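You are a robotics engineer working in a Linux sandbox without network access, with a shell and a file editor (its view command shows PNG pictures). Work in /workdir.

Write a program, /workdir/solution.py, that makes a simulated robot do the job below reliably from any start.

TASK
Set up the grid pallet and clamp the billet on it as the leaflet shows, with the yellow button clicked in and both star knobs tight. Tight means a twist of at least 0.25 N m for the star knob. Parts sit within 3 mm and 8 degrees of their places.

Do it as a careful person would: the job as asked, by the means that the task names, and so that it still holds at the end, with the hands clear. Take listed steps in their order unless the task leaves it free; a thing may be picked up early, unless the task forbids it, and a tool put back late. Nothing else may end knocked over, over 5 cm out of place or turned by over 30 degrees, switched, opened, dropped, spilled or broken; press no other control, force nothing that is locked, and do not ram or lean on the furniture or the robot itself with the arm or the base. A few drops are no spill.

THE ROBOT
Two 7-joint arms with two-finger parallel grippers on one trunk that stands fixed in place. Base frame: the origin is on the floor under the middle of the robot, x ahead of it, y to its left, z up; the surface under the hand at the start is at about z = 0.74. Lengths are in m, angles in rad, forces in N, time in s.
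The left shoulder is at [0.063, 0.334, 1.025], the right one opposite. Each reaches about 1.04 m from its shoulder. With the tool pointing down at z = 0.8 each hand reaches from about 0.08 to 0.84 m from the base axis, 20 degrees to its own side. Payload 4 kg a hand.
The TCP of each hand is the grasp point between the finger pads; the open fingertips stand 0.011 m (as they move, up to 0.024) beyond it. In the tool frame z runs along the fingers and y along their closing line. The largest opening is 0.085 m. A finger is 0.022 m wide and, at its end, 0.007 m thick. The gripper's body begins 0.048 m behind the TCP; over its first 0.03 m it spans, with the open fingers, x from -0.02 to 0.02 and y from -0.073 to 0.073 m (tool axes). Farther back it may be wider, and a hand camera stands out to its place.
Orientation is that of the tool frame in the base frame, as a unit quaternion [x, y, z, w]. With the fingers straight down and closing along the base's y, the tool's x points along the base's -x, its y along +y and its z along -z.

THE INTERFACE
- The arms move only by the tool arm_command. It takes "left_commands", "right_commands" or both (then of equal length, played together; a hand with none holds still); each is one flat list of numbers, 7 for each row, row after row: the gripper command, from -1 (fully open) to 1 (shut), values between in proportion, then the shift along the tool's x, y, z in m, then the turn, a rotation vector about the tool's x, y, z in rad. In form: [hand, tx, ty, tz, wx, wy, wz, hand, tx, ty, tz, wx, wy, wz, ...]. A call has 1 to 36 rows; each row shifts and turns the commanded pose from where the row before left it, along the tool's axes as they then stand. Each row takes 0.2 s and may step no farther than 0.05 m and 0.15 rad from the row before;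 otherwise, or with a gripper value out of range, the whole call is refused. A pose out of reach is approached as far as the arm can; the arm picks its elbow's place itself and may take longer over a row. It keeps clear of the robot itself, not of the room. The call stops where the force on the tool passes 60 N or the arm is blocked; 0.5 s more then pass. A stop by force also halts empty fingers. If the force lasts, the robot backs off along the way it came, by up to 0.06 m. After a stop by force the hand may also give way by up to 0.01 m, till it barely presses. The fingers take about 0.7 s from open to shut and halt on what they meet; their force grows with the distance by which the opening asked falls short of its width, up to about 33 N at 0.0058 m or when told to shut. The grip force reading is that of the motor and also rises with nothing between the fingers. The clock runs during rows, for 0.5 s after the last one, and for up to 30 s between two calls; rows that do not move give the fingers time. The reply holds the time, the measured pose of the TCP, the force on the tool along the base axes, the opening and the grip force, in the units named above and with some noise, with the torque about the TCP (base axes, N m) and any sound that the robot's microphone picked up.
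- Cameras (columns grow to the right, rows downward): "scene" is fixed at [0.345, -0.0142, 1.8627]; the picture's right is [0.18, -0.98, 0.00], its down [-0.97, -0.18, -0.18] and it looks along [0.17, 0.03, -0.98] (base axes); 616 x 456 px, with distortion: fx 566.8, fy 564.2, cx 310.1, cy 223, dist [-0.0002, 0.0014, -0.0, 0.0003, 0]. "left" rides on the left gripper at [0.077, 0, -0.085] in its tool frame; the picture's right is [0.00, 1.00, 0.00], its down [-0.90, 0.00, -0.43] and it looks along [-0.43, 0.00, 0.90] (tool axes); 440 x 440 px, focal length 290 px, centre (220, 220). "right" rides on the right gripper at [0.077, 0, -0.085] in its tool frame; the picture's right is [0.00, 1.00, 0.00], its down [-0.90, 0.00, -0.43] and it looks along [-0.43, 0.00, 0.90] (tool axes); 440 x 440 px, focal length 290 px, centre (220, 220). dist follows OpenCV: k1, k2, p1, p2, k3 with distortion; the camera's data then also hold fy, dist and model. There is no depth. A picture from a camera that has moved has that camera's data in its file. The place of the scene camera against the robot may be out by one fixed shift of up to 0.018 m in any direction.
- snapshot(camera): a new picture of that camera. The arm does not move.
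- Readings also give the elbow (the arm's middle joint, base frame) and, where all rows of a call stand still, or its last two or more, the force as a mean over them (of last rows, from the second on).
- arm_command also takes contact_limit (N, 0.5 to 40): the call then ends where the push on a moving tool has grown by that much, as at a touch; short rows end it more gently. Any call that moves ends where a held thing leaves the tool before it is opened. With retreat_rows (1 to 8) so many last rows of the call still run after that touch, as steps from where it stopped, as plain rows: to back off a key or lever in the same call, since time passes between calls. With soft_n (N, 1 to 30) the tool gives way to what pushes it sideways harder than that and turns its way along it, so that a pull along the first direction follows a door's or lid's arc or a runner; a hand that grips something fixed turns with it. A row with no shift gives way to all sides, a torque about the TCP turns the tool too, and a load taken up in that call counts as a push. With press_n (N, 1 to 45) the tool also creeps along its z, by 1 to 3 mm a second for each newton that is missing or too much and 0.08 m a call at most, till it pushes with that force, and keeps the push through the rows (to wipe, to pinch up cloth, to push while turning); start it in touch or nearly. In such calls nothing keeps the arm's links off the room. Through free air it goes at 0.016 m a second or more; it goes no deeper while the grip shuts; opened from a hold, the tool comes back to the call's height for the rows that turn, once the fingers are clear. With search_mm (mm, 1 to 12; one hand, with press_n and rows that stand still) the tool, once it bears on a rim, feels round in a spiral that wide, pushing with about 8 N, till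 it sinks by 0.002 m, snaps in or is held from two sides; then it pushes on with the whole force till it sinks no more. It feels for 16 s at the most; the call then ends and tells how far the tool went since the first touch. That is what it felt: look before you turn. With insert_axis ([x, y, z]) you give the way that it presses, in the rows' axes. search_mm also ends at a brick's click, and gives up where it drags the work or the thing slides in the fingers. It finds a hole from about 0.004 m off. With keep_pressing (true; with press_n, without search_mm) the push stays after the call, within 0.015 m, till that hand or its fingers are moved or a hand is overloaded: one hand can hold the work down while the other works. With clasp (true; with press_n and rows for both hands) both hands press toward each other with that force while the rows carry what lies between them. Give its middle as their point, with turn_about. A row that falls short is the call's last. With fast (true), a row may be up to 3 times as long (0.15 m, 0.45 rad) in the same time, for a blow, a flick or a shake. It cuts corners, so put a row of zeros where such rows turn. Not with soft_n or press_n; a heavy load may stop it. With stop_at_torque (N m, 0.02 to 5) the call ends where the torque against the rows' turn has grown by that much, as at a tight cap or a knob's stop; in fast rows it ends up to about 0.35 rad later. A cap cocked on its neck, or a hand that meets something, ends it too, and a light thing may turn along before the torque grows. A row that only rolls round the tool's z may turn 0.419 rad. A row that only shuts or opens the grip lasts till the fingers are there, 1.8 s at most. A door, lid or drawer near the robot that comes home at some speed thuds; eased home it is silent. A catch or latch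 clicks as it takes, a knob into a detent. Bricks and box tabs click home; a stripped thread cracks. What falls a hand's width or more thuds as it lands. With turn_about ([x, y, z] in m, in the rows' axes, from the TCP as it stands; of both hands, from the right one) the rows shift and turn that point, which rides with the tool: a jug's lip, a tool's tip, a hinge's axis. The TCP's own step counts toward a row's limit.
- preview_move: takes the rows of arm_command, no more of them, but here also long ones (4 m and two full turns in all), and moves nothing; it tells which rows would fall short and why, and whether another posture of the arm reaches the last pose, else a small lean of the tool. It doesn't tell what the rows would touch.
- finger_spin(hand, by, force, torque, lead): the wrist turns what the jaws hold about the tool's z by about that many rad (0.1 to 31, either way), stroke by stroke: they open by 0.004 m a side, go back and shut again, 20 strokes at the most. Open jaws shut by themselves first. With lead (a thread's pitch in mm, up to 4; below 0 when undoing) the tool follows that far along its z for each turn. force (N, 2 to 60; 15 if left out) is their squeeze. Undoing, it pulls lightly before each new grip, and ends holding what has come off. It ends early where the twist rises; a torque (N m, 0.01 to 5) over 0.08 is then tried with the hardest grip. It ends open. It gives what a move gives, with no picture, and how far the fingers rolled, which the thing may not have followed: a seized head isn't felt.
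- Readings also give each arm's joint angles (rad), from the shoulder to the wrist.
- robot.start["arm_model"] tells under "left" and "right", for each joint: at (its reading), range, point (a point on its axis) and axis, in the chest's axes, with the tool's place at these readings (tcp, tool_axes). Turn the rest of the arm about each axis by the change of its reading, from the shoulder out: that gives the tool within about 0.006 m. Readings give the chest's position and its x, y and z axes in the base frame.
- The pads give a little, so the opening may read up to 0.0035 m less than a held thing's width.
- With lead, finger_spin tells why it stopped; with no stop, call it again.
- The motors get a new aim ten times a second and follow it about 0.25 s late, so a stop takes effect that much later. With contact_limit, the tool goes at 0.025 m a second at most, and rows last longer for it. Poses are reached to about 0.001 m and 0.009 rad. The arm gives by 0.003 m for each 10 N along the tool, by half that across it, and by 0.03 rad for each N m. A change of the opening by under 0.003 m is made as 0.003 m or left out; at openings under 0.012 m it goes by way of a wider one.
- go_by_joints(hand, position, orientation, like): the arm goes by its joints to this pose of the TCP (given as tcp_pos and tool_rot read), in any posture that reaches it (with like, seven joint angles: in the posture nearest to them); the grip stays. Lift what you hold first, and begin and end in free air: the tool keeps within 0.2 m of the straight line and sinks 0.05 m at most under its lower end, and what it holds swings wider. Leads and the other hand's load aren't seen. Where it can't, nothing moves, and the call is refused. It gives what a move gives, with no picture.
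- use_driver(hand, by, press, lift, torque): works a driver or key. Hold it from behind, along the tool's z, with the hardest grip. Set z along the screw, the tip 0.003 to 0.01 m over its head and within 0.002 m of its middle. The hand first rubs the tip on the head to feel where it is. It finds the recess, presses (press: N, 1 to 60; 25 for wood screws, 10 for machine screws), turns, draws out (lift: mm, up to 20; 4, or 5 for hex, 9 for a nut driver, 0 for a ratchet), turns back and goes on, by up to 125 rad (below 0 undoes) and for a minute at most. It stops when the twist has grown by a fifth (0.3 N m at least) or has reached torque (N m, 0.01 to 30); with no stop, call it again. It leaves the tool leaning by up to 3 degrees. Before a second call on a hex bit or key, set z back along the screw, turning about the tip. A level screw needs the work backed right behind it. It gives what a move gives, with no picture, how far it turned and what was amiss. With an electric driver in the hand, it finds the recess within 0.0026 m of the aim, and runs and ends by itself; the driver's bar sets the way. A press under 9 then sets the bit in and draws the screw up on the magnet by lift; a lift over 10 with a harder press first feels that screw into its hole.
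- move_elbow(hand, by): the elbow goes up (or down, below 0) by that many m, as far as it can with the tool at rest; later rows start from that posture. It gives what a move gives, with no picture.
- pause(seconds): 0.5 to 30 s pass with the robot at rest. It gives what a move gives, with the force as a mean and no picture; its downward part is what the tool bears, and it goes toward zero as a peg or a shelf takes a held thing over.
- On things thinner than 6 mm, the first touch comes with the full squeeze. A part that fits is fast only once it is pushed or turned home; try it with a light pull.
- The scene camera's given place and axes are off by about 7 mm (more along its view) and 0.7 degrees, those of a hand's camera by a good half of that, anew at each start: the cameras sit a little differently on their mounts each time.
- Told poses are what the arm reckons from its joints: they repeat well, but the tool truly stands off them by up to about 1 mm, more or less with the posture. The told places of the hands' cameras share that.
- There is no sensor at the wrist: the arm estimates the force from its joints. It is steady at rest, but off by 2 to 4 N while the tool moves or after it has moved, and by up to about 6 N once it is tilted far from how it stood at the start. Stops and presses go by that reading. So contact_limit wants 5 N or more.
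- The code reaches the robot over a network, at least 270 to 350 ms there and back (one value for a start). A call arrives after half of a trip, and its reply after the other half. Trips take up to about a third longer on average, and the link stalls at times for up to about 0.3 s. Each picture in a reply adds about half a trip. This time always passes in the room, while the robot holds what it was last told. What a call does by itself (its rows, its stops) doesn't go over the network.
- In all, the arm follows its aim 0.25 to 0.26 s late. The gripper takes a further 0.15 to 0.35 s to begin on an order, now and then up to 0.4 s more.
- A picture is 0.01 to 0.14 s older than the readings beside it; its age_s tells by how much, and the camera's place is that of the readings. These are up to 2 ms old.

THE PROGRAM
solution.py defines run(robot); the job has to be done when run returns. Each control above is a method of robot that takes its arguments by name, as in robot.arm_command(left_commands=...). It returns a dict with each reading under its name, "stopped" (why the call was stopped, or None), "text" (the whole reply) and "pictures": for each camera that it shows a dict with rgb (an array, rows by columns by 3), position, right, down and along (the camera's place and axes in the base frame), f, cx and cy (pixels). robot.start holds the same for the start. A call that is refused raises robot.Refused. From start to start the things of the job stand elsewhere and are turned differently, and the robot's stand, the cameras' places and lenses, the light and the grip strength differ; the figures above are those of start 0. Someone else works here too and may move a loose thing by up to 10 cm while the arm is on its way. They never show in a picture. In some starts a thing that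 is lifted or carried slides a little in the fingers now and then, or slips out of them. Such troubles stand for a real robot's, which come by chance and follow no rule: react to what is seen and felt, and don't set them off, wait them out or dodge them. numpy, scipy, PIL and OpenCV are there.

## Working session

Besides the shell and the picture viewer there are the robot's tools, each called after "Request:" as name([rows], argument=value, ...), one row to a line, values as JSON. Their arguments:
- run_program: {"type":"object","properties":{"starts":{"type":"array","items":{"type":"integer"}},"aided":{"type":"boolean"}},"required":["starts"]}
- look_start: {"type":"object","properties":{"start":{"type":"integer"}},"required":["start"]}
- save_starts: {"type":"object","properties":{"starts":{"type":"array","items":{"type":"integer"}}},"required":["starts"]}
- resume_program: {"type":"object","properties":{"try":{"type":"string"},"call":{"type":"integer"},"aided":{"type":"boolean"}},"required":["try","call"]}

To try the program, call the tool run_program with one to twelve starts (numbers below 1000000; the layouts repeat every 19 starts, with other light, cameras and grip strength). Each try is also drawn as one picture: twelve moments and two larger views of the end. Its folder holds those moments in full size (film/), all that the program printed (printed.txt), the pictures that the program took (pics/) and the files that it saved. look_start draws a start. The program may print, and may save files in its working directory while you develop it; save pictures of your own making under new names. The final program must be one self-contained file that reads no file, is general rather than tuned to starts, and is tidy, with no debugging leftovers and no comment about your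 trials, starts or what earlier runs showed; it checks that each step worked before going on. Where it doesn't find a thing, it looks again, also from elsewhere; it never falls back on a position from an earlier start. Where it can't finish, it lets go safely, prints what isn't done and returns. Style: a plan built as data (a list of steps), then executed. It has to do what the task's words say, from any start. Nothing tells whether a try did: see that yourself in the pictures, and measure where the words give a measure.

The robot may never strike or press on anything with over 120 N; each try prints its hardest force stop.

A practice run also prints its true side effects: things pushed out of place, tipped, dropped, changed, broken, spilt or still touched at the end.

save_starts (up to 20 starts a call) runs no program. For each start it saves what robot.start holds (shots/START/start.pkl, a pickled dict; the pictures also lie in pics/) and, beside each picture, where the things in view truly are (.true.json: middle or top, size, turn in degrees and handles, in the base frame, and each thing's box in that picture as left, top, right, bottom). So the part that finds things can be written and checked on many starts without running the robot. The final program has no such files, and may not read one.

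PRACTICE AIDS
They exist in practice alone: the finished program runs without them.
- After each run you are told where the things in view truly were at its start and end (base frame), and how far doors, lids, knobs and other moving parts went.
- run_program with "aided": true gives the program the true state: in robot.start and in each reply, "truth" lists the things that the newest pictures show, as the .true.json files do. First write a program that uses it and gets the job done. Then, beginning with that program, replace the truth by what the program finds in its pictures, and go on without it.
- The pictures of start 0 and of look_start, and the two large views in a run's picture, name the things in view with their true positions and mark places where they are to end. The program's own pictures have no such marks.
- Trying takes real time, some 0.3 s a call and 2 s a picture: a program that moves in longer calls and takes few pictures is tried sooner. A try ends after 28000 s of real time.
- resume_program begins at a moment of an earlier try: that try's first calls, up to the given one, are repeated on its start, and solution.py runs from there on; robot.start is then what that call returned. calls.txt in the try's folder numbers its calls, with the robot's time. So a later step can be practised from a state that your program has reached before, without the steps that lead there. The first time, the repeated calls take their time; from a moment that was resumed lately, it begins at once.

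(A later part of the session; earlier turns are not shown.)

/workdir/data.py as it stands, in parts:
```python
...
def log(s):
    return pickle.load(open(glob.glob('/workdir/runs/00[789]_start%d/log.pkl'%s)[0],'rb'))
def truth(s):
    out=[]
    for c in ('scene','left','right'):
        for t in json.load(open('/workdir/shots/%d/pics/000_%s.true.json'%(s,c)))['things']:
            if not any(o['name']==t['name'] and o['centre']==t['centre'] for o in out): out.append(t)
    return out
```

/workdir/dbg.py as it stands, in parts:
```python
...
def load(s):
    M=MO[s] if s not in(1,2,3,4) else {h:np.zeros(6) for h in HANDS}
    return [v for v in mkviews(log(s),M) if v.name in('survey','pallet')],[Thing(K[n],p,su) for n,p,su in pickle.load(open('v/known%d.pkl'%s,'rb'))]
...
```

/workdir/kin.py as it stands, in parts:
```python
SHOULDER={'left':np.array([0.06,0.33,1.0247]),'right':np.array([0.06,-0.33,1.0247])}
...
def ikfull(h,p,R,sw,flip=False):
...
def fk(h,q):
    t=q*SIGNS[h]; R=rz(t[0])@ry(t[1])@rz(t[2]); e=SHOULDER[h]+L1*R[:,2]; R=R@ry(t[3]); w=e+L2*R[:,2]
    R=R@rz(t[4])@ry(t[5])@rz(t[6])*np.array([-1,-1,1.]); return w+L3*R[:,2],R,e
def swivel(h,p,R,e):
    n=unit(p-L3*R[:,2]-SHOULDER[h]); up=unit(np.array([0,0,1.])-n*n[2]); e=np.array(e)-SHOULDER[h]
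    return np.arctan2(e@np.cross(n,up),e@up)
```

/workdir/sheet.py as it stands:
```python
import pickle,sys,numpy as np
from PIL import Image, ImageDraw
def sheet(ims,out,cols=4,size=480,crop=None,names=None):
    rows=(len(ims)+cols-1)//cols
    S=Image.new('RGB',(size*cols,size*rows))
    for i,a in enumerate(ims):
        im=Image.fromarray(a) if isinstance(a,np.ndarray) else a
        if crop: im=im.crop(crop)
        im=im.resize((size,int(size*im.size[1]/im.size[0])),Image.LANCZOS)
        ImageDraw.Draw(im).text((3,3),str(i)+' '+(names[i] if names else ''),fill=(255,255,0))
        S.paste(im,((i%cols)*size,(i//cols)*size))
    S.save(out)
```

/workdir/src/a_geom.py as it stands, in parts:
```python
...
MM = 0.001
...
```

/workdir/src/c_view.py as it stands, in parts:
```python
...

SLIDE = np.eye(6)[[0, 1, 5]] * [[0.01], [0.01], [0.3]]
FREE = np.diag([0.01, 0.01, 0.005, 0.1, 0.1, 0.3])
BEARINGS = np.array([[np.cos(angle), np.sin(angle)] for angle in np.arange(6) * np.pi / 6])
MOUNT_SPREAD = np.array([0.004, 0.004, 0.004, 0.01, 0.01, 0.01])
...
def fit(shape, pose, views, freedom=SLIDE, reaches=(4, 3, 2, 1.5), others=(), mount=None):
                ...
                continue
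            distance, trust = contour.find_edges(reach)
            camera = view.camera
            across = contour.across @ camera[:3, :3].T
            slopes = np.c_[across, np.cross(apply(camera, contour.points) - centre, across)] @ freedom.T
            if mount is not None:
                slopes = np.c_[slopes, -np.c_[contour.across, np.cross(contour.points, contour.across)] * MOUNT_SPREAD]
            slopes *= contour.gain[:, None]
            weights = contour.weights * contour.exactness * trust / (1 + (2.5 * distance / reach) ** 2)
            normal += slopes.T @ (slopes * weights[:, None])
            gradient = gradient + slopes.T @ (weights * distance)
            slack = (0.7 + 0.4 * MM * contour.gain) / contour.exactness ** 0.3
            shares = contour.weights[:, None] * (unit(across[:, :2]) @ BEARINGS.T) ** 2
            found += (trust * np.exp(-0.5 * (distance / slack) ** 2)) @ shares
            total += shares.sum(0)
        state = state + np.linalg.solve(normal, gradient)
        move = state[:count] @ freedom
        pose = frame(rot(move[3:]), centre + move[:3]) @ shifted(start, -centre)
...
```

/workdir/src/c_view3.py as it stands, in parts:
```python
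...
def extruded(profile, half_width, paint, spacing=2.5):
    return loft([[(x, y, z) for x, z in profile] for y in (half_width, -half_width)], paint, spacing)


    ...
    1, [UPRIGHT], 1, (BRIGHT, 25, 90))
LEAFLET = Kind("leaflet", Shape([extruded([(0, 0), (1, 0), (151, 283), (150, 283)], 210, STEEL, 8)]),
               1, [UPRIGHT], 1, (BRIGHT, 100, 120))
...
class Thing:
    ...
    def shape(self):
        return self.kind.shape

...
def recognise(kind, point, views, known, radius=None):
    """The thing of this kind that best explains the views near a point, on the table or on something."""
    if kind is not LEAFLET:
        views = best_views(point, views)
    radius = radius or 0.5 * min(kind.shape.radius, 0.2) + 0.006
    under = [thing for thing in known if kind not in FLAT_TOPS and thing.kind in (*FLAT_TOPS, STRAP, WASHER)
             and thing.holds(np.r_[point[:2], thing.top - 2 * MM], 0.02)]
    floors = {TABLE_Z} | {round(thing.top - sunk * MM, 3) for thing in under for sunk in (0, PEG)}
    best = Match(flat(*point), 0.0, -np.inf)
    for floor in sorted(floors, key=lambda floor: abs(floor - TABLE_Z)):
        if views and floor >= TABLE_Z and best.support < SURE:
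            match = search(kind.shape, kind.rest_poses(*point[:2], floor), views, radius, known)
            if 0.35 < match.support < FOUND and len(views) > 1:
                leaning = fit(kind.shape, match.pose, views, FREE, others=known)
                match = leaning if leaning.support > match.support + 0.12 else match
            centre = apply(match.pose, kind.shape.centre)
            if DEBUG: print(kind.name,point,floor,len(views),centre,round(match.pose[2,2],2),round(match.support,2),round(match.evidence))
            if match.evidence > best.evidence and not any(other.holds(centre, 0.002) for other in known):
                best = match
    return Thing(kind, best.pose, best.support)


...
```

```bash
cd /workdir; cat solution.py; cat data.py dev.py det.py dbg.py
```

```text
"""Sets up the grid pallet and clamps the billet on it, as the leaflet shows.

The hand cameras find the parts by fitting their shapes to the pictures. Each
step of PLAN is then done by one or more pick-and-place hops, which are checked
for reach and clearance beforehand and by a look afterwards.
"""
from dataclasses import dataclass, field

import cv2
import numpy as np
from scipy.optimize import least_squares
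from scipy.spatial import ConvexHull
from scipy.spatial.transform import Rotation

MM = 0.001
X, Y, Z = np.eye(3)
HANDS = ("left", "right")
TABLE_Z = 0.74


# ---------------------------------------------------------------- geometry

def unit(v):
    return v / np.maximum(np.linalg.norm(v, axis=-1, keepdims=True), 1e-12)


def wrap(angle):
    return (angle + np.pi) % (2 * np.pi) - np.pi


def rot(vector):
    return Rotation.from_rotvec(vector).as_matrix()


def rotvec(matrix):
    return Rotation.from_matrix(matrix).as_rotvec()


def angle_between(a, b):
    return float(np.arccos(np.clip(unit(a) @ unit(b), -1, 1)))


def turn_onto(a, b):
    """The least rotation that takes direction a to direction b."""
    axis = np.cross(a, b)
    if np.linalg.norm(axis) < 1e-9:
        axis = np.cross(a, Y if abs(a[1]) < 0.9 else X)
    return rot(unit(axis) * angle_between(a, b))


def frame(rotation=np.eye(3), position=(0, 0, 0)):
    pose = np.eye(4)
    pose[:3, :3], pose[:3, 3] = rotation, position
    return pose


def flat(x, y, z, yaw=0.0):
    return frame(rot(Z * yaw), (x, y, z))


def twist(v):
    return frame(rot(v[3:6]), v[:3])


def inv(pose):
    return frame(pose[:3, :3].T, -pose[:3, :3].T @ pose[:3, 3])


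def apply(pose, points):
    return points @ pose[:3, :3].T + pose[:3, 3]


def shifted(pose, shift):
    return frame(pose[:3, :3], pose[:3, 3] + shift)


def yaw_of(pose):
    return float(np.arctan2(pose[1, 0], pose[0, 0]))


def tool_rotation(yaw, tilt, roll=0.0):
    """Yaw 0 has the camera on the far side; a positive tilt brings the camera on top."""
    return rot(Z * yaw) @ rot(X * roll) @ rot(-Y * tilt) @ np.diag([1.0, -1.0, -1.0])


def tool_angles(rotation):
    yaw, roll, pitch = Rotation.from_matrix(rotation @ np.diag([1.0, -1.0, -1.0])).as_euler("ZXY")
    return np.array([yaw, -pitch, roll])


# ---------------------------------------------------------------- arms

SHOULDER = {"left": np.array([0.06, 0.33, 1.025]), "right": np.array([0.06, -0.33, 1.025])}
JOINT_SIGNS = {"left": np.array([-1, 1, 1, 1, 1, 1, 1]), "right": np.array([1, 1, -1, 1, -1, 1, -1])}
UPPER_ARM, FOREARM, WRIST_TO_TCP = 0.4208, 0.3143, 0.3095
FULL_OPENING = 0.085
MAX_ROWS = 36


def azimuth(hand, pose):
    wrist = pose[:3, 3] - WRIST_TO_TCP * pose[:3, 2] - SHOULDER[hand]
    return float(np.arctan2(wrist[1], wrist[0]))


def path_between(hand, start, end, step=0.048, turn=0.14, count=None):
    """Poses along a straight line; the yaw goes round the way that the wrist allows."""
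    a, b = tool_angles(start[:3, :3]), tool_angles(end[:3, :3])
    if abs(wrap(b[0] - a[0])) < 0.3:
        b[0] = a[0] + wrap(b[0] - a[0])
    else:
        for angles, pose in ((a, start), (b, end)):
            angles[0] = azimuth(hand, pose) + wrap(angles[0] - azimuth(hand, pose))
    shift = end[:3, 3] - start[:3, 3]
    swing = np.hypot(abs(b[0] - a[0]) + abs(b[2] - a[2]), b[1] - a[1])
    count = count or int(np.ceil(max(np.linalg.norm(shift) / step, swing / turn, 1e-6)))
    return [frame(tool_rotation(*(a + (b - a) * t)), start[:3, 3] + shift * t)
            for t in np.arange(1, count + 1) / count]


def rows_along(start, poses, grip):
    rows = []
    for pose in poses:
        step = inv(start) @ pose
        rows += [grip, *step[:3, 3], *rotvec(step[:3, :3])]
        start = pose
    return [float(value) for value in rows]
import pickle,time
LOG=[]
CAM=np.array([0.077,0,-0.085]); ALONG=np.array([-0.4305,0,0.9026])
class B:
    def __init__(s,r):
        s.r=r; s.last=r.start; s.cmd={h:s.pose(h) for h in HANDS}; s.g={h:-1 for h in HANDS}
    def pose(s,h): return frame(Rotation.from_quat(s.last[h+'_tool_rot']).as_matrix(),s.last[h+'_tcp_pos'])
    def go(s,T,still=1,paths=None):
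        P=paths or {h:path_between(h,s.cmd[h],t) for h,t in T.items()}
        n=max(len(p) for p in P.values())+still
        P={h:p+[p[-1]]*(n-len(p)) for h,p in P.items()}
        for i in range(0,n,36):
            s.last=s.r.arm_command(**{h+'_commands':rows_along(s.cmd[h],p[i:i+36],s.g[h]) for h,p in P.items()})
            for h in P: s.cmd[h]=P[h][i:i+36][-1]
        for h in P:
            e=s.pose(h); log(h,n,np.round((e-s.cmd[h])[:3,3]*1000,1),np.round(rotvec(e[:3,:3]@s.cmd[h][:3,:3].T),3),s.last['stopped'],s.last['time_s'],s.last[h+'_joint angles'])
            if np.linalg.norm((e-s.cmd[h])[:3,3])>0.005 or np.linalg.norm(rotvec(e[:3,:3]@s.cmd[h][:3,:3].T))>0.03: log(s.last['text'].split('\n')[-1]); s.cmd[h]=e
    def shot(s,h,name):
        p=s.r.snapshot(camera=h)['pictures'][h]
        LOG.append(dict(name=name,hand=h,pic=p,pose=s.pose(h),last={k:v for k,v in s.last.items() if k!='pictures'}))
    def look(s,h,pt,yaw,tilt,d,name,roll=0):
        R=tool_rotation(yaw,tilt,roll); s.go({h:frame(R,np.array(pt)-d*(R@ALONG)-R@CAM)}); s.shot(h,name)
def cam(x,y,z,yaw,tilt): R=tool_rotation(yaw,tilt); return frame(R,np.array([x,y,z])-R@CAM)
def survey(b):
    # first turn the way the wrist allows
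    P={}
    for h in HANDS:
        q7=b.last[h+'_joint angles'][6]*JOINT_SIGNS[h][6]
        s=b.cmd[h]; e=cam(0.5,{'left':0.42,'right':-0.08}[h],1.16,0,0.3)
        a=tool_angles(s[:3,:3]); want=azimuth(h,s)-q7; a[0]=want+wrap(a[0]-want); c=tool_angles(e[:3,:3])
        P[h]=[frame(tool_rotation(*(a+(c-a)*t)),s[:3,3]+(e-s)[:3,3]*t) for t in np.arange(1,25)/24]
    b.go(None,paths=P)
    for x,t,yl,yr in [(0.5,0.3,0.42,-0.08),(0.5,0.3,0.22,-0.3),(0.5,0.3,0.02,-0.52),(0.7,0.42,0.02,-0.52),(0.7,0.42,0.22,-0.3),(0.7,0.42,0.42,-0.08)]:
        if LOG: b.go({'left':cam(x,yl,1.16,0,t),'right':cam(x,yr,1.16,0,t)})
        for h in HANDS: b.shot(h,'survey')

import builtins
TXT=[]
def log(*a): TXT.append(' '.join(map(str,a)))
def run(robot):
    t=time.time()
    b=B(robot); truth=robot.start['truth']
    if isinstance(truth,dict): truth=truth['things']
    survey(b)
    park={'left':frame(tool_rotation(0,0),[0.38,0.45,1.07]),'right':frame(tool_rotation(0,0),[0.38,-0.52,1.07])}
    P=np.array([t_['centre'] for t_ in truth if t_['name']=='grid pallet'][0]); P[2]=0.765
    for h in ('right','left'):
        b.go(park); sg=1 if h=='left' else -1
        az=np.arctan2(*(P-SHOULDER[h])[1::-1])
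        for yaw,tilt,d in [(az,0.5,0.27),(az+1.4*sg,0.3,0.27),(az-1.4*sg,0.3,0.27),(az,0.9,0.26)]:
            b.look(h,P,yaw,tilt,d,'pallet')
        if abs(P[0]-0.57)>0.002: continue
        items={'right':[('side jaw',[0.363,-0.151,0.755]),('button',[0.615,-0.18,0.75]),('stop pin',[0.582,-0.419,0.76]),('knob',[0.345,-0.345,0.75])],
               'left':[('strap clamp',[0.567,0.435,0.747]),('rest pad',[0.444,0.309,0.751]),('lying',[0.463,0.16,0.75])]}[h]
        for n,c in items:
            c=np.array(c); az=np.arctan2(*(c-SHOULDER[h])[1::-1])
            for yaw,tilt,d in [(az,0.1,0.15),(az+1.3,-0.55,0.16),(az-1.3,-0.55,0.16)]:
                b.go({h:frame(b.cmd[h][:3,:3],[*b.cmd[h][:2,3],0.87])},still=0)
                b.look(h,c+[0,0,0.005],yaw,tilt,d,n)
        b.go({h:frame(b.cmd[h][:3,:3],[*b.cmd[h][:2,3],1.0])},still=0)
    if abs(P[0]-0.57)<0.002:
        b.go(park); G=np.array([0.5,-0.1,0.93])
        b.go({'right':frame(tool_rotation(0,0),G)})
        b.look('left',G+[0,0,0.05],1.57,-1.0,0.26,'side'); LOG[-1]['other']=b.pose('right')
        for g in (-1,0,0.55):
            b.g['right']=g; b.go({'right':frame(tool_rotation(-1.57,0),G)},still=6); b.shot('left','front'); LOG[-1]['other']=b.pose('right'); b.shot('right','own')
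    pickle.dump(LOG,open('log.pkl','wb')); open('log.txt','w').write('\n'.join(TXT)); print('real',time.time()-t,t)
import pickle,json,glob,numpy as np
np.set_printoptions(precision=3,suppress=True,linewidth=200)
def log(s):
    return pickle.load(open(glob.glob('/workdir/runs/00[789]_start%d/log.pkl'%s)[0],'rb'))
def truth(s):
    out=[]
    for c in ('scene','left','right'):
        for t in json.load(open('/workdir/shots/%d/pics/000_%s.true.json'%(s,c)))['things']:
            if not any(o['name']==t['name'] and o['centre']==t['centre'] for o in out): out.append(t)
    return out
import sys,glob
for f in sorted(glob.glob('/workdir/src/[a-c]*.py')): exec(compile(open(f).read(),f,'exec'))
from data import *
from PIL import Image, ImageDraw
from sheet import sheet
def mkviews(L,mounts):
    V=[]
    for l in L:
        v=View(l['pic'],mounts[l['hand']],l['last'][l['hand']+'_width']); v.rgb=l['pic']['rgb']; v.name=l['name']; v.hand=l['hand']; v.l=l; V.append(v)
    return V
def draw(v,items,size=480,half=None,others=(),centre=None,gamma=1):
    sh,pose=items[0]
    c=v.pixels(apply(inv(v.camera),apply(pose,sh.centre))) if centre is None else np.array(centre)
    half=half or int(sh.radius*1.25*v.focal/np.linalg.norm(v.camera[:3,3]-pose[:3,3]))+4
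    o=np.round(c-half).astype(int); k=size/(2*half)
    im=Image.fromarray((255*(v.rgb/255.)**gamma).astype(np.uint8)).crop((*o,*(o+2*half))).resize((size,size),Image.BICUBIC); d=ImageDraw.Draw(im)
    for sh,pose in items:
        C=Contour(v,sh,pose,others)
        for p,n in zip((C.pixels-o+.5)*k-.5,C.normals):
            t=np.array([n[1],-n[0]])*2; d.line([*(p-t),*(p+t)],fill=(255,0,255))
    return im
from dev import *
import time
MO=pickle.load(open('mounts.pkl','rb'))
N={'grid pallet':'pallet','aluminium billet':'billet','thick washer':'washer'}
for s in map(int,sys.argv[1:]):
    M=MO[s] if s not in(1,2,3,4) else {h:np.zeros(6) for h in HANDS}
    V=[v for v in mkviews(log(s),M) if v.name in('survey','pallet')]; known=[]; T=[]
    for fam in KINDS:
        t=time.time(); find_missing(fam,V,known); T.append(round(time.time()-t))
    tr=truth(s); o=[]
    for k in known:
        c=[t for t in tr if N.get(t['name'],t['name'])==k.kind.name]; tilt=np.degrees(np.arccos(k.pose[2,2].clip(-1,1)))
        if c:
            t=min(c,key=lambda t:np.linalg.norm(k.centre-t['centre'])); e=np.linalg.norm(k.centre-t['centre'])*1000
            if e>3 or abs(tilt-t['tilt'])>6 or k.support<SURE: o.append('%s s%.2f e%.0f t%.0f/%d'%(k.kind.name,k.support,e,tilt,t['tilt']))
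        elif k.support<SURE: o.append('%s s%.2f t%.0f'%(k.kind.name,k.support,tilt))
    miss=[k.name for k in KINDS if sum(t.kind is k for t in known)<k.count]
    print(s,sum(T),'MISS' if miss else '',miss,o,flush=True)
    pickle.dump([(k.kind.name,k.pose,k.support) for k in known],open('v/known%d.pkl'%s,'wb'))
from dev import *
MO=pickle.load(open('mounts.pkl','rb'))
K={k.name:k for k in KINDS}
def load(s):
    M=MO[s] if s not in(1,2,3,4) else {h:np.zeros(6) for h in HANDS}
    return [v for v in mkviews(log(s),M) if v.name in('survey','pallet')],[Thing(K[n],p,su) for n,p,su in pickle.load(open('v/known%d.pkl'%s,'rb'))]
def draw2(v,t,others,size=300):
    sh,pose=t.shape,t.pose
    c=v.pixels(apply(inv(v.camera),t.centre)); half=int(sh.radius*1.3*v.focal/np.linalg.norm(v.camera[:3,3]-pose[:3,3]))+5
    o=np.round(c-half).astype(int); k=size/(2*half)
    im=Image.fromarray(v.rgb).crop((*o,*(o+2*half))).resize((size,size),Image.BICUBIC); d=ImageDraw.Draw(im)
    C=Contour(v,sh,pose,others)
    if len(C.index):
      ds,tr=C.find_edges(1.5)
      for p,n,e,t_,w in zip((C.pixels-o+.5)*k-.5,C.normals,ds,tr,C.weights):
        if w>0: d.line([*p,*(p+n*e*k)],fill=(0,255,0) if t_>.6 else (255,0,0)); d.point([*p],fill=(255,0,255))
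    d.text((3,15),'%s %.2f'%(t.kind.name,t.support),fill=(255,255,255))
    return im
if __name__=='__main__':
  ims=[]
  for a in sys.argv[1:]:
    s,n,i=a.split(':'); V,known=load(int(s)); t=[t for t in known if n in t.kind.name][int(i)]
    vs=best_views(t.centre,V)[:3]; ims+=[draw2(v,t,[o for o in known if o is not t]) for v in vs]+[Image.new('RGB',(9,9))]*(3-len(vs))
  sheet(ims,'v/a.png',6,300)
```

View /workdir/start0/pics/000_scene.png

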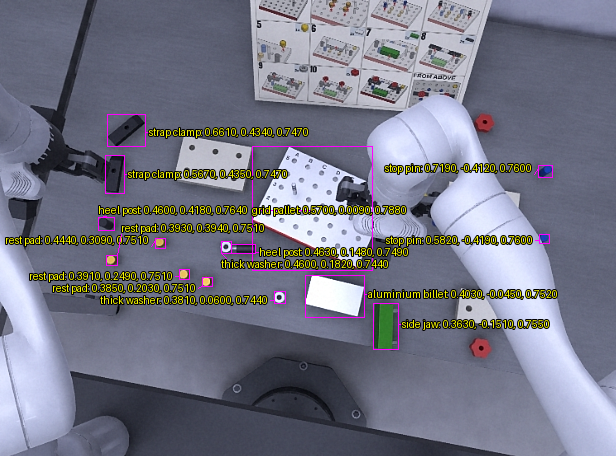

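```bash
cd /workdir; python3 -c "
from data import *
for t in truth(0): print(t)
" | cut -c1-260; cat sheet.py; ls runs/009_start0 runs/009_start0/pics | head -60
```

```text
{'name': 'grid pallet', 'centre': [0.57, 0.009, 0.788], 'size': [0.224, 0.167, 0.096], 'yaw': -105.0, 'tilt': 0, 'foot_top_z': [0.74, 0.836], 'box': [252, 146, 372, 270]}
{'name': 'rest pad', 'centre': [0.444, 0.309, 0.751], 'size': [0.018, 0.018, 0.023], 'yaw': -152.0, 'tilt': 0, 'foot_top_z': [0.74, 0.763], 'box': [155, 238, 165, 248]}
{'name': 'rest pad', 'centre': [0.385, 0.203, 0.751], 'size': [0.018, 0.018, 0.023], 'yaw': 70.0, 'tilt': 0, 'foot_top_z': [0.74, 0.763], 'box': [202, 277, 212, 286]}
{'name': 'rest pad', 'centre': [0.391, 0.249, 0.751], 'size': [0.018, 0.018, 0.023], 'yaw': -21.0, 'tilt': 0, 'foot_top_z': [0.74, 0.763], 'box': [179, 269, 189, 279]}
{'name': 'rest pad', 'centre': [0.393, 0.394, 0.751], 'size': [0.018, 0.018, 0.023], 'yaw': 76.0, 'tilt': 0, 'foot_top_z': [0.74, 0.763], 'box': [106, 255, 117, 265]}
{'name': 'stop pin', 'centre': [0.581, -0.217, 0.76], 'size': [0.016, 0.016, 0.041], 'yaw': 178.0, 'tilt': 0, 'foot_top_z': [0.74, 0.781]}
{'name': 'stop pin', 'centre': [0.719, -0.412, 0.76], 'size': [0.016, 0.016, 0.041], 'yaw': 161.0, 'tilt': 0, 'foot_top_z': [0.74, 0.781], 'box': [538, 165, 552, 177]}
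{'name': 'stop pin', 'centre': [0.582, -0.419, 0.76], 'size': [0.016, 0.016, 0.041], 'yaw': -60.0, 'tilt': 0, 'foot_top_z': [0.74, 0.781], 'box': [539, 234, 549, 243]}
{'name': 'heel post', 'centre': [0.463, 0.148, 0.749], 'size': [0.018, 0.018, 0.047], 'yaw': 9.0, 'tilt': 90, 'foot_top_z': [0.736, 0.761], 'box': [231, 244, 255, 253]}
{'name': 'heel post', 'centre': [0.46, 0.418, 0.764], 'size': [0.018, 0.018, 0.047], 'yaw': -143.0, 'tilt': 0, 'foot_top_z': [0.74, 0.787], 'box': [98, 217, 114, 230]}
{'name': 'aluminium billet', 'centre': [0.403, -0.045, 0.752], 'size': [0.103, 0.058, 0.024], 'yaw': -93.0, 'tilt': 0, 'foot_top_z': [0.74, 0.764], 'box': [305, 275, 364, 317]}
{'name': 'side jaw', 'centre': [0.363, -0.151, 0.755], 'size': [0.084, 0.033, 0.039], 'yaw': 7.0, 'tilt': 78, 'foot_top_z': [0.735, 0.775], 'box': [373, 303, 398, 349]}
{'name': 'strap clamp', 'centre': [0.661, 0.434, 0.747], 'size': [0.076, 0.024, 0.014], 'yaw': 143.0, 'tilt': 0, 'foot_top_z': [0.74, 0.754], 'box': [107, 114, 145, 146]}
{'name': 'thick washer', 'centre': [0.381, 0.06, 0.744], 'size': [0.022, 0.022, 0.009], 'yaw': 60.0, 'tilt': 0, 'foot_top_z': [0.74, 0.749], 'box': [274, 291, 285, 303]}
{'name': 'strap clamp', 'centre': [0.567, 0.435, 0.747], 'size': [0.076, 0.024, 0.014], 'yaw': -175.0, 'tilt': 0, 'foot_top_z': [0.74, 0.754], 'box': [105, 155, 124, 193]}
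{'name': 'thick washer', 'centre': [0.46, 0.182, 0.744], 'size': [0.022, 0.022, 0.009], 'yaw': 54.0, 'tilt': 0, 'foot_top_z': [0.74, 0.749], 'box': [221, 241, 231, 253]}
import pickle,sys,numpy as np
from PIL import Image, ImageDraw
def sheet(ims,out,cols=4,size=480,crop=None,names=None):
    rows=(len(ims)+cols-1)//cols
    S=Image.new('RGB',(size*cols,size*rows))
    for i,a in enumerate(ims):
        im=Image.fromarray(a) if isinstance(a,np.ndarray) else a
        if crop: im=im.crop(crop)
        im=im.resize((size,int(size*im.size[1]/im.size[0])),Image.LANCZOS)
        ImageDraw.Draw(im).text((3,3),str(i)+' '+(names[i] if names else ''),fill=(255,255,0))
        S.paste(im,((i%cols)*size,(i//cols)*size))
    S.save(out)
runs/009_start0:
calls.txt
film
film.png
log.pkl
log.txt
pics
printed.txt
solution.py

runs/009_start0/pics:
000_left.json
000_left.png
000_right.json
000_right.png
000_scene.json
000_scene.png
003_left.json
003_left.png
004_right.json
004_right.png
006_left.json
006_left.png
007_right.json
007_right.png
010_left.json
010_left.png
011_right.json
011_right.png
013_left.json
013_left.png
014_right.json
014_right.png
017_left.json
017_left.png
018_right.json
018_right.png
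020_left.json
020_left.png
021_right.json
021_right.png
025_right.json
025_right.png
028_right.json
028_right.png
031_right.json
031_right.png
033_right.json
033_right.png
037_right.json
037_right.png
041_right.json
041_right.png
045_right.json
045_right.png
048_right.json
048_right.png
052_right.json
052_right.png
056_right.json
```

```bash
cd /workdir; export OMP_NUM_THREADS=1 OPENBLAS_NUM_THREADS=1; cat > t5.py <<'E'
from dev import *
import kin
rows=[]
for s in [0,5,6,9,12,17]:
    for l in log(s):
        if l['name'] in('survey',) and s: continue
        h=l['hand']; T=l['pose']; q=np.array(l['last'][h+'_joint angles'])
        e=kin.fk(h,q)[2]; sw=kin.swivel(h,T[:3,3],T[:3,:3],e)
        q0=kin.ikfull(h,T[:3,3],T[:3,:3],0.0)
        w=T[:3,3]-0.3095*T[:3,2]-kin.SHOULDER[h]
        print(s,h[0],l['name'][:6],'d%.2f az%.2f'%(np.linalg.norm(w),np.arctan2(w[1],w[0])),'sw%.2f'%sw,q[4:].round(2),q0[4:].round(2))
E
sed -i '1i import numpy as np' kin.py; python3 t5.py | awk 'NR<=44 || NR%3==0'; python3 - <<'E'
import pickle,numpy as np
d=pickle.load(open('/workdir/shots/0/start.pkl','rb'))
for h in ('left','right'): print([j['range'] for j in d['arm_model'][h]['joints']] if 'joints' in d['arm_model'][h] else d['arm_model'][h])
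E
```

```text
0 l survey d0.45 az0.29 sw0.01 [-0.12  0.98  0.37] [-0.11  0.98  0.34]
0 r survey d0.51 az0.69 sw0.00 [ 0.22  1.08 -0.78] [ 0.22  1.07 -0.78]
0 l survey d0.46 az-0.35 sw0.01 [ 0.11  0.98 -0.38] [ 0.13  0.98 -0.41]
0 r survey d0.44 az0.10 sw0.00 [ 0.04  0.97 -0.11] [ 0.04  0.97 -0.12]
0 l survey d0.54 az-0.81 sw0.07 [ 0.16  1.11 -0.82] [ 0.24  1.13 -0.89]
0 r survey d0.48 az-0.56 sw-0.09 [-0.28  1.05  0.73] [-0.18  1.03  0.64]
0 l survey d0.65 az-0.58 sw0.14 [ 0.08  1.13 -0.55] [ 0.25  1.15 -0.64]
0 r survey d0.60 az-0.38 sw-0.28 [-0.5   1.06  0.65] [-0.18  1.    0.44]
0 l survey d0.58 az-0.23 sw0.09 [ 0.    0.94 -0.2 ] [ 0.11  0.95 -0.28]
0 r survey d0.57 az0.07 sw-0.27 [-0.31  0.94  0.18] [ 0.04  0.91 -0.08]
0 l survey d0.58 az0.18 sw0.06 [-0.17  0.94  0.28] [-0.09  0.94  0.22]
0 r survey d0.62 az0.48 sw-0.39 [-0.23  1.06 -0.27] [ 0.22  1.06 -0.56]
0 r pallet d0.45 az0.59 sw-0.11 [-0.33  0.36  0.3 ] [ 0.    0.34 -0.  ]
0 r pallet d0.64 az0.75 sw-0.74 [-0.43  1.31 -1.21] [ 0.32  1.29 -1.66]
0 r pallet d0.64 az0.42 sw0.03 [-0.29  1.28  1.65] [-0.31  1.28  1.66]
0 r pallet d0.28 az0.58 sw0.84 [-0.66 -1.02  1.01] [-3.13  0.72  3.13]
0 r side j d0.32 az0.53 sw0.76 [-1.95 -0.79  1.94] [-0.01  0.31  0.  ]
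0 r side j d0.44 az0.95 sw0.96 [-2.03 -1.61  3.06] [0.5  1.   0.52]
0 r side j d0.44 az0.11 sw0.85 [-2.73 -0.95  1.73] [-0.51  1.   -0.5 ]
0 r button d0.54 az0.27 sw0.94 [-2.05 -1.12  2.38] [ 0.    0.73 -0.  ]
0 r button d0.63 az0.35 sw1.85 [-1.5  -2.05  3.06] [0.12 1.32 0.52]
0 r button d0.65 az-0.02 sw1.51 [-2.24 -1.57  1.56] [-0.47  1.42 -0.87]
0 r stop p d0.49 az-0.17 sw1.40 [-1.75 -1.44  2.15] [-0.    0.66  0.01]
0 r stop p d0.60 az-0.03 sw1.70 [-1.63 -2.05  3.06] [0.19 1.28 0.58]
0 r stop p d0.61 az-0.47 sw1.35 [-2.37 -1.43  1.54] [-0.47  1.32 -0.8 ]
0 r knob d0.25 az-0.06 sw1.27 [-1.76 -1.21  1.57] [-0.02  0.16  0.02]
0 r knob d0.38 az0.44 sw1.29 [-1.99 -1.81  2.73] [0.51 0.89 0.4 ]
0 r knob d0.38 az-0.55 sw0.96 [-2.57 -0.91  1.59] [-0.51  0.89 -0.39]
0 l pallet d0.45 az-0.57 sw-0.06 [ 0.18  0.35 -0.17] [ 0.02  0.34 -0.02]
0 l pallet d0.63 az-0.73 sw0.38 [-0.06  1.23 -1.43] [ 0.32  1.26 -1.67]
0 l pallet d0.62 az-0.39 sw-0.44 [0.12 1.22 1.4 ] [-0.32  1.25  1.67]
0 l pallet d0.27 az-0.56 sw-0.51 [-0.48 -0.86  0.67] [-3.14  0.73  3.14]
0 l strap  d0.48 az0.20 sw0.47 [-0.73  0.76  0.63] [-0.   0.6 -0. ]
0 l strap  d0.60 az0.51 sw0.67 [-1.03  1.59 -0.44] [-0.47  1.27 -0.77]
0 l strap  d0.60 az-0.10 sw0.54 [-0.05  1.19  1.15] [0.48 1.27 0.76]
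0 l rest p d0.35 az-0.06 sw0.31 [-0.74  0.48  0.74] [ 0.    0.35 -0.01]
0 l rest p d0.47 az0.34 sw0.62 [-0.96  1.41 -0.13] [-0.5   1.04 -0.56]
0 l rest p d0.47 az-0.45 sw0.35 [0.13 0.95 0.92] [0.5  1.04 0.56]
0 l lying d0.40 az-0.40 sw0.27 [-0.55  0.53  0.52] [ 0.01  0.45 -0.02]
0 l lying d0.52 az-0.05 sw0.50 [-0.9   1.39 -0.31] [-0.49  1.12 -0.65]
0 l lying d0.52 az-0.75 sw0.27 [0.22 1.05 0.88] [0.49 1.13 0.64]
0 l side d0.48 az-0.06 sw0.45 [-1.38  1.57 -0.88] [-1.13  1.18 -1.  ]
0 l front d0.48 az-0.06 sw0.45 [-1.38  1.56 -0.87] [-1.13  1.18 -1.  ]
0 r own d0.54 az0.48 sw0.67 [-2.5  -1.25  0.57] [-0.    1.09 -2.05]
0 l front d0.48 az-0.06 sw0.45 [-1.38  1.56 -0.87] [-1.13  1.18 -1.  ]
0 r own d0.54 az0.48 sw0.67 [-2.5  -1.25  0.57] [-0.    1.09 -2.05]
5 r pallet d0.51 az0.35 sw0.05 [-0.3   1.03  1.75] [-0.35  1.04  1.79]
5 r alumin d0.24 az0.30 sw0.24 [-2.54  0.22  3.04] [-2.05  0.39  2.54]
5 l pallet d0.42 az-0.79 sw-0.32 [ 0.83  0.43 -0.76] [ 0.01  0.31 -0.01]
5 l pallet d0.24 az-0.79 sw-0.12 [-0.11 -0.81  0.15] [-3.14  0.8   3.14]
5 l heel p d0.46 az-0.40 sw0.05 [-0.22  0.23  0.21] [ 0.02  0.23 -0.02]
5 l thick  d0.24 az-0.62 sw0.00 [-0.12  0.07  0.14] [-0.07  0.07  0.08]
6 r pallet d0.52 az0.31 sw0.27 [-0.07  1.01  1.55] [-0.35  1.06  1.79]
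6 r alumin d0.24 az0.81 sw1.05 [-1.41 -1.01  1.4 ] [-3.06  0.16  3.09]
6 l pallet d0.44 az-0.78 sw-0.22 [ 0.6   0.38 -0.54] [-0.    0.32  0.  ]
6 l pallet d0.26 az-0.78 sw-0.23 [-0.23 -0.78  0.3 ] [-3.13  0.75  3.13]
6 l rest p d0.44 az-0.08 sw-1.10 [ 0.99  1.25 -1.68] [-0.09  0.8  -0.65]
6 l thick  d0.25 az0.06 sw-1.10 [ 1.77  1.08 -1.73] [ 3.12  0.18 -3.13]
9 r pallet d0.61 az0.12 sw0.36 [0.04 1.2  1.45] [-0.32  1.23  1.68]
9 r alumin d0.29 az0.35 sw1.01 [-1.41 -0.98  1.52] [ 3.07  0.08 -3.08]
9 l pallet d0.58 az-0.71 sw-0.39 [ 0.62  0.67 -0.43] [ 0.01  0.59 -0.01]
9 l pallet d0.41 az-0.71 sw-0.07 [-0.13 -0.42  0.18] [ 3.13  0.41 -3.13]
9 l strap  d0.24 az-0.36 sw-0.13 [-0.54 -0.22  0.55] [-3.09  0.19  3.1 ]
12 r pallet d0.61 az0.54 sw-0.96 [-0.64  1.33 -1.03] [ 0.32  1.22 -1.69]
12 r stop p d0.36 az-0.39 sw0.11 [-2.17 -0.13  2.19] [-0.    0.08  0.  ]
12 r side j d0.44 az-0.36 sw1.07 [-2.18 -1.23  1.49] [-0.09  0.81 -0.64]
12 l pallet d0.72 az-0.55 sw-0.83 [0.46 1.62 1.37] [-0.3   1.62  1.53]
12 l heel p d0.41 az-0.73 sw0.02 [-0.12  0.17  0.11] [ 0.02  0.17 -0.03]
17 r pallet d0.50 az0.38 sw-0.07 [-0.18  0.43  0.15] [ 0.01  0.42 -0.01]
17 r pallet d0.32 az0.38 sw0.72 [-0.66 -0.86  1.  ] [ 3.13  0.6  -3.14]
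17 l pallet d0.73 az-0.47 sw-1.34 [0.62 1.7  1.24] [-0.3   1.7   1.29]
{'at': [0.60004, 0.50423, 1.15733, 1.51529, -0.46286, 1.42454, -2.56284], 'range': [[-3.05433, 3.05433], [-2.19911, 2.19911], [-3.05433, 3.05433], [0.03491, 2.53073], [-3.05433, 3.05433], [-2.04204, 2.04204], [-3.05433, 3.05433]], 'point': [[0.06, 0.33, -0.1284], [0.063, 0.3344, 0.0], [0.1505, 0.2823, 0.1842], [0.2372, 0.2199, 0.3656], [0.4126, 0.3277, 0.3325], [0.5004, 0.3848, 0.3171], [0.5005, 0.3848, 0.1496]], 'axis': [[0.0, 0.0, -1.0], [0.5647, 0.8253, 0.0], [0.3988, -0.2729, 0.8755], [-0.4348, 0.7844, 0.4425], [0.8283, 0.5411, -0.1453], [-0.5468, 0.8373, 0.0007], [-0.0001, 0.0008, -1.0]], 'slides': [False, False, False, False, False, False, False], 'tcp': [0.5005, 0.3849, 0.0076], 'tool_axes': [[-1.0, 0.0003, 0.0001], [0.0003, 1.0, 0.0008], [-0.0001, 0.0008, -1.0]]}
{'at': [0.17296, 0.63198, -0.56269, 1.21021, 0.32882, 1.38579, 2.43631], 'range': [[-3.05433, 3.05433], [-2.19911, 2.19911], [-3.05433, 3.05433], [0.03491, 2.53073], [-3.05433, 3.05433], [-2.04204, 2.04204], [-3.05433, 3.05433]], 'point': [[0.06, -0.33, -0.1284], [0.0609, -0.3353, 0.0], [0.1844, -0.3202, 0.1698], [0.3032, -0.294, 0.3415], [0.4556, -0.1563, 0.3054], [0.5348, -0.0886, 0.2861], [0.5351, -0.0887, 0.1186]], 'axis': [[0.0, 0.0, 1.0], [-0.1721, 0.9851, 0.0], [-0.5819, -0.1016, -0.8069], [-0.5696, 0.7591, 0.3151], [-0.7485, -0.6375, 0.1828], [-0.6487, 0.761, -0.0025], [-0.0025, 0.0012, 1.0]], 'slides': [False, False, False, False, False, False, False], 'tcp': [0.5354, -0.0888, -0.0234], 'tool_axes': [[-1.0, -0.0007, -0.0025], [-0.0007, 1.0, -0.0012], [0.0025, -0.0012, -1.0]]}
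```

```bash
cd /workdir; export OMP_NUM_THREADS=1 OPENBLAS_NUM_THREADS=1
python3 - <<'E'
import re
p='src/c_view.py'; s=open(p).read()
s=s.replace("""            weights = contour.weights * contour.exactness * trust / (1 + (2.5 * distance / reach) ** 2)
""","""            spread = 1.8 + 30 * (0.25 * MM * contour.gain) ** 2
            weights = contour.weights * contour.exactness * trust / spread / (1 + (2.5 * distance / reach) ** 2)
""")
s=s.replace("""SLIDE = np.eye(6)[[0, 1, 5]] * [[0.01], [0.01], [0.3]]
FREE = np.diag([0.01, 0.01, 0.005, 0.1, 0.1, 0.3])
""","""SLIDE = np.diag([0.01, 0.01, 0.001, 0.002, 0.002, 0.3])
FREE = np.diag([0.01, 0.01, 0.005, 0.15, 0.15, 0.3])
""")
open(p,'w').write(s)
p='src/c_view3.py'; s=open(p).read()
s=s.replace("extruded([(0, 0), (1, 0), (151, 283), (150, 283)], 210, STEEL, 8)]),","extruded([(0, 4), (1, 4), (141, 290), (140, 290)], 210, STEEL, 8),\n                                 rod(1, 0, 4, STEEL)]),")
s=s.replace("radius = radius or 0.5 * min(kind.shape.radius, 0.2) + 0.006","radius = radius or 0.55 * kind.shape.radius + 0.006")
s=s.replace("DEBUG=0\n","DEBUG = 0  #DEV\n").replace("round(match.evidence))\n","round(match.evidence))  #DEV\n")
open(p,'w').write(s)
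E
(python3 det.py 0 1 2 3 4 5 6 7 8 9 > v/o1.txt 2>&1 &  python3 det.py 10 11 12 13 14 15 16 17 18 > v/o2.txt 2>&1; wait); cat v/o1.txt v/o2.txt
```

```text
Still running in the background as job /tmp/bash_jobs.1000/969b63d5b393 (pid 2656).
```

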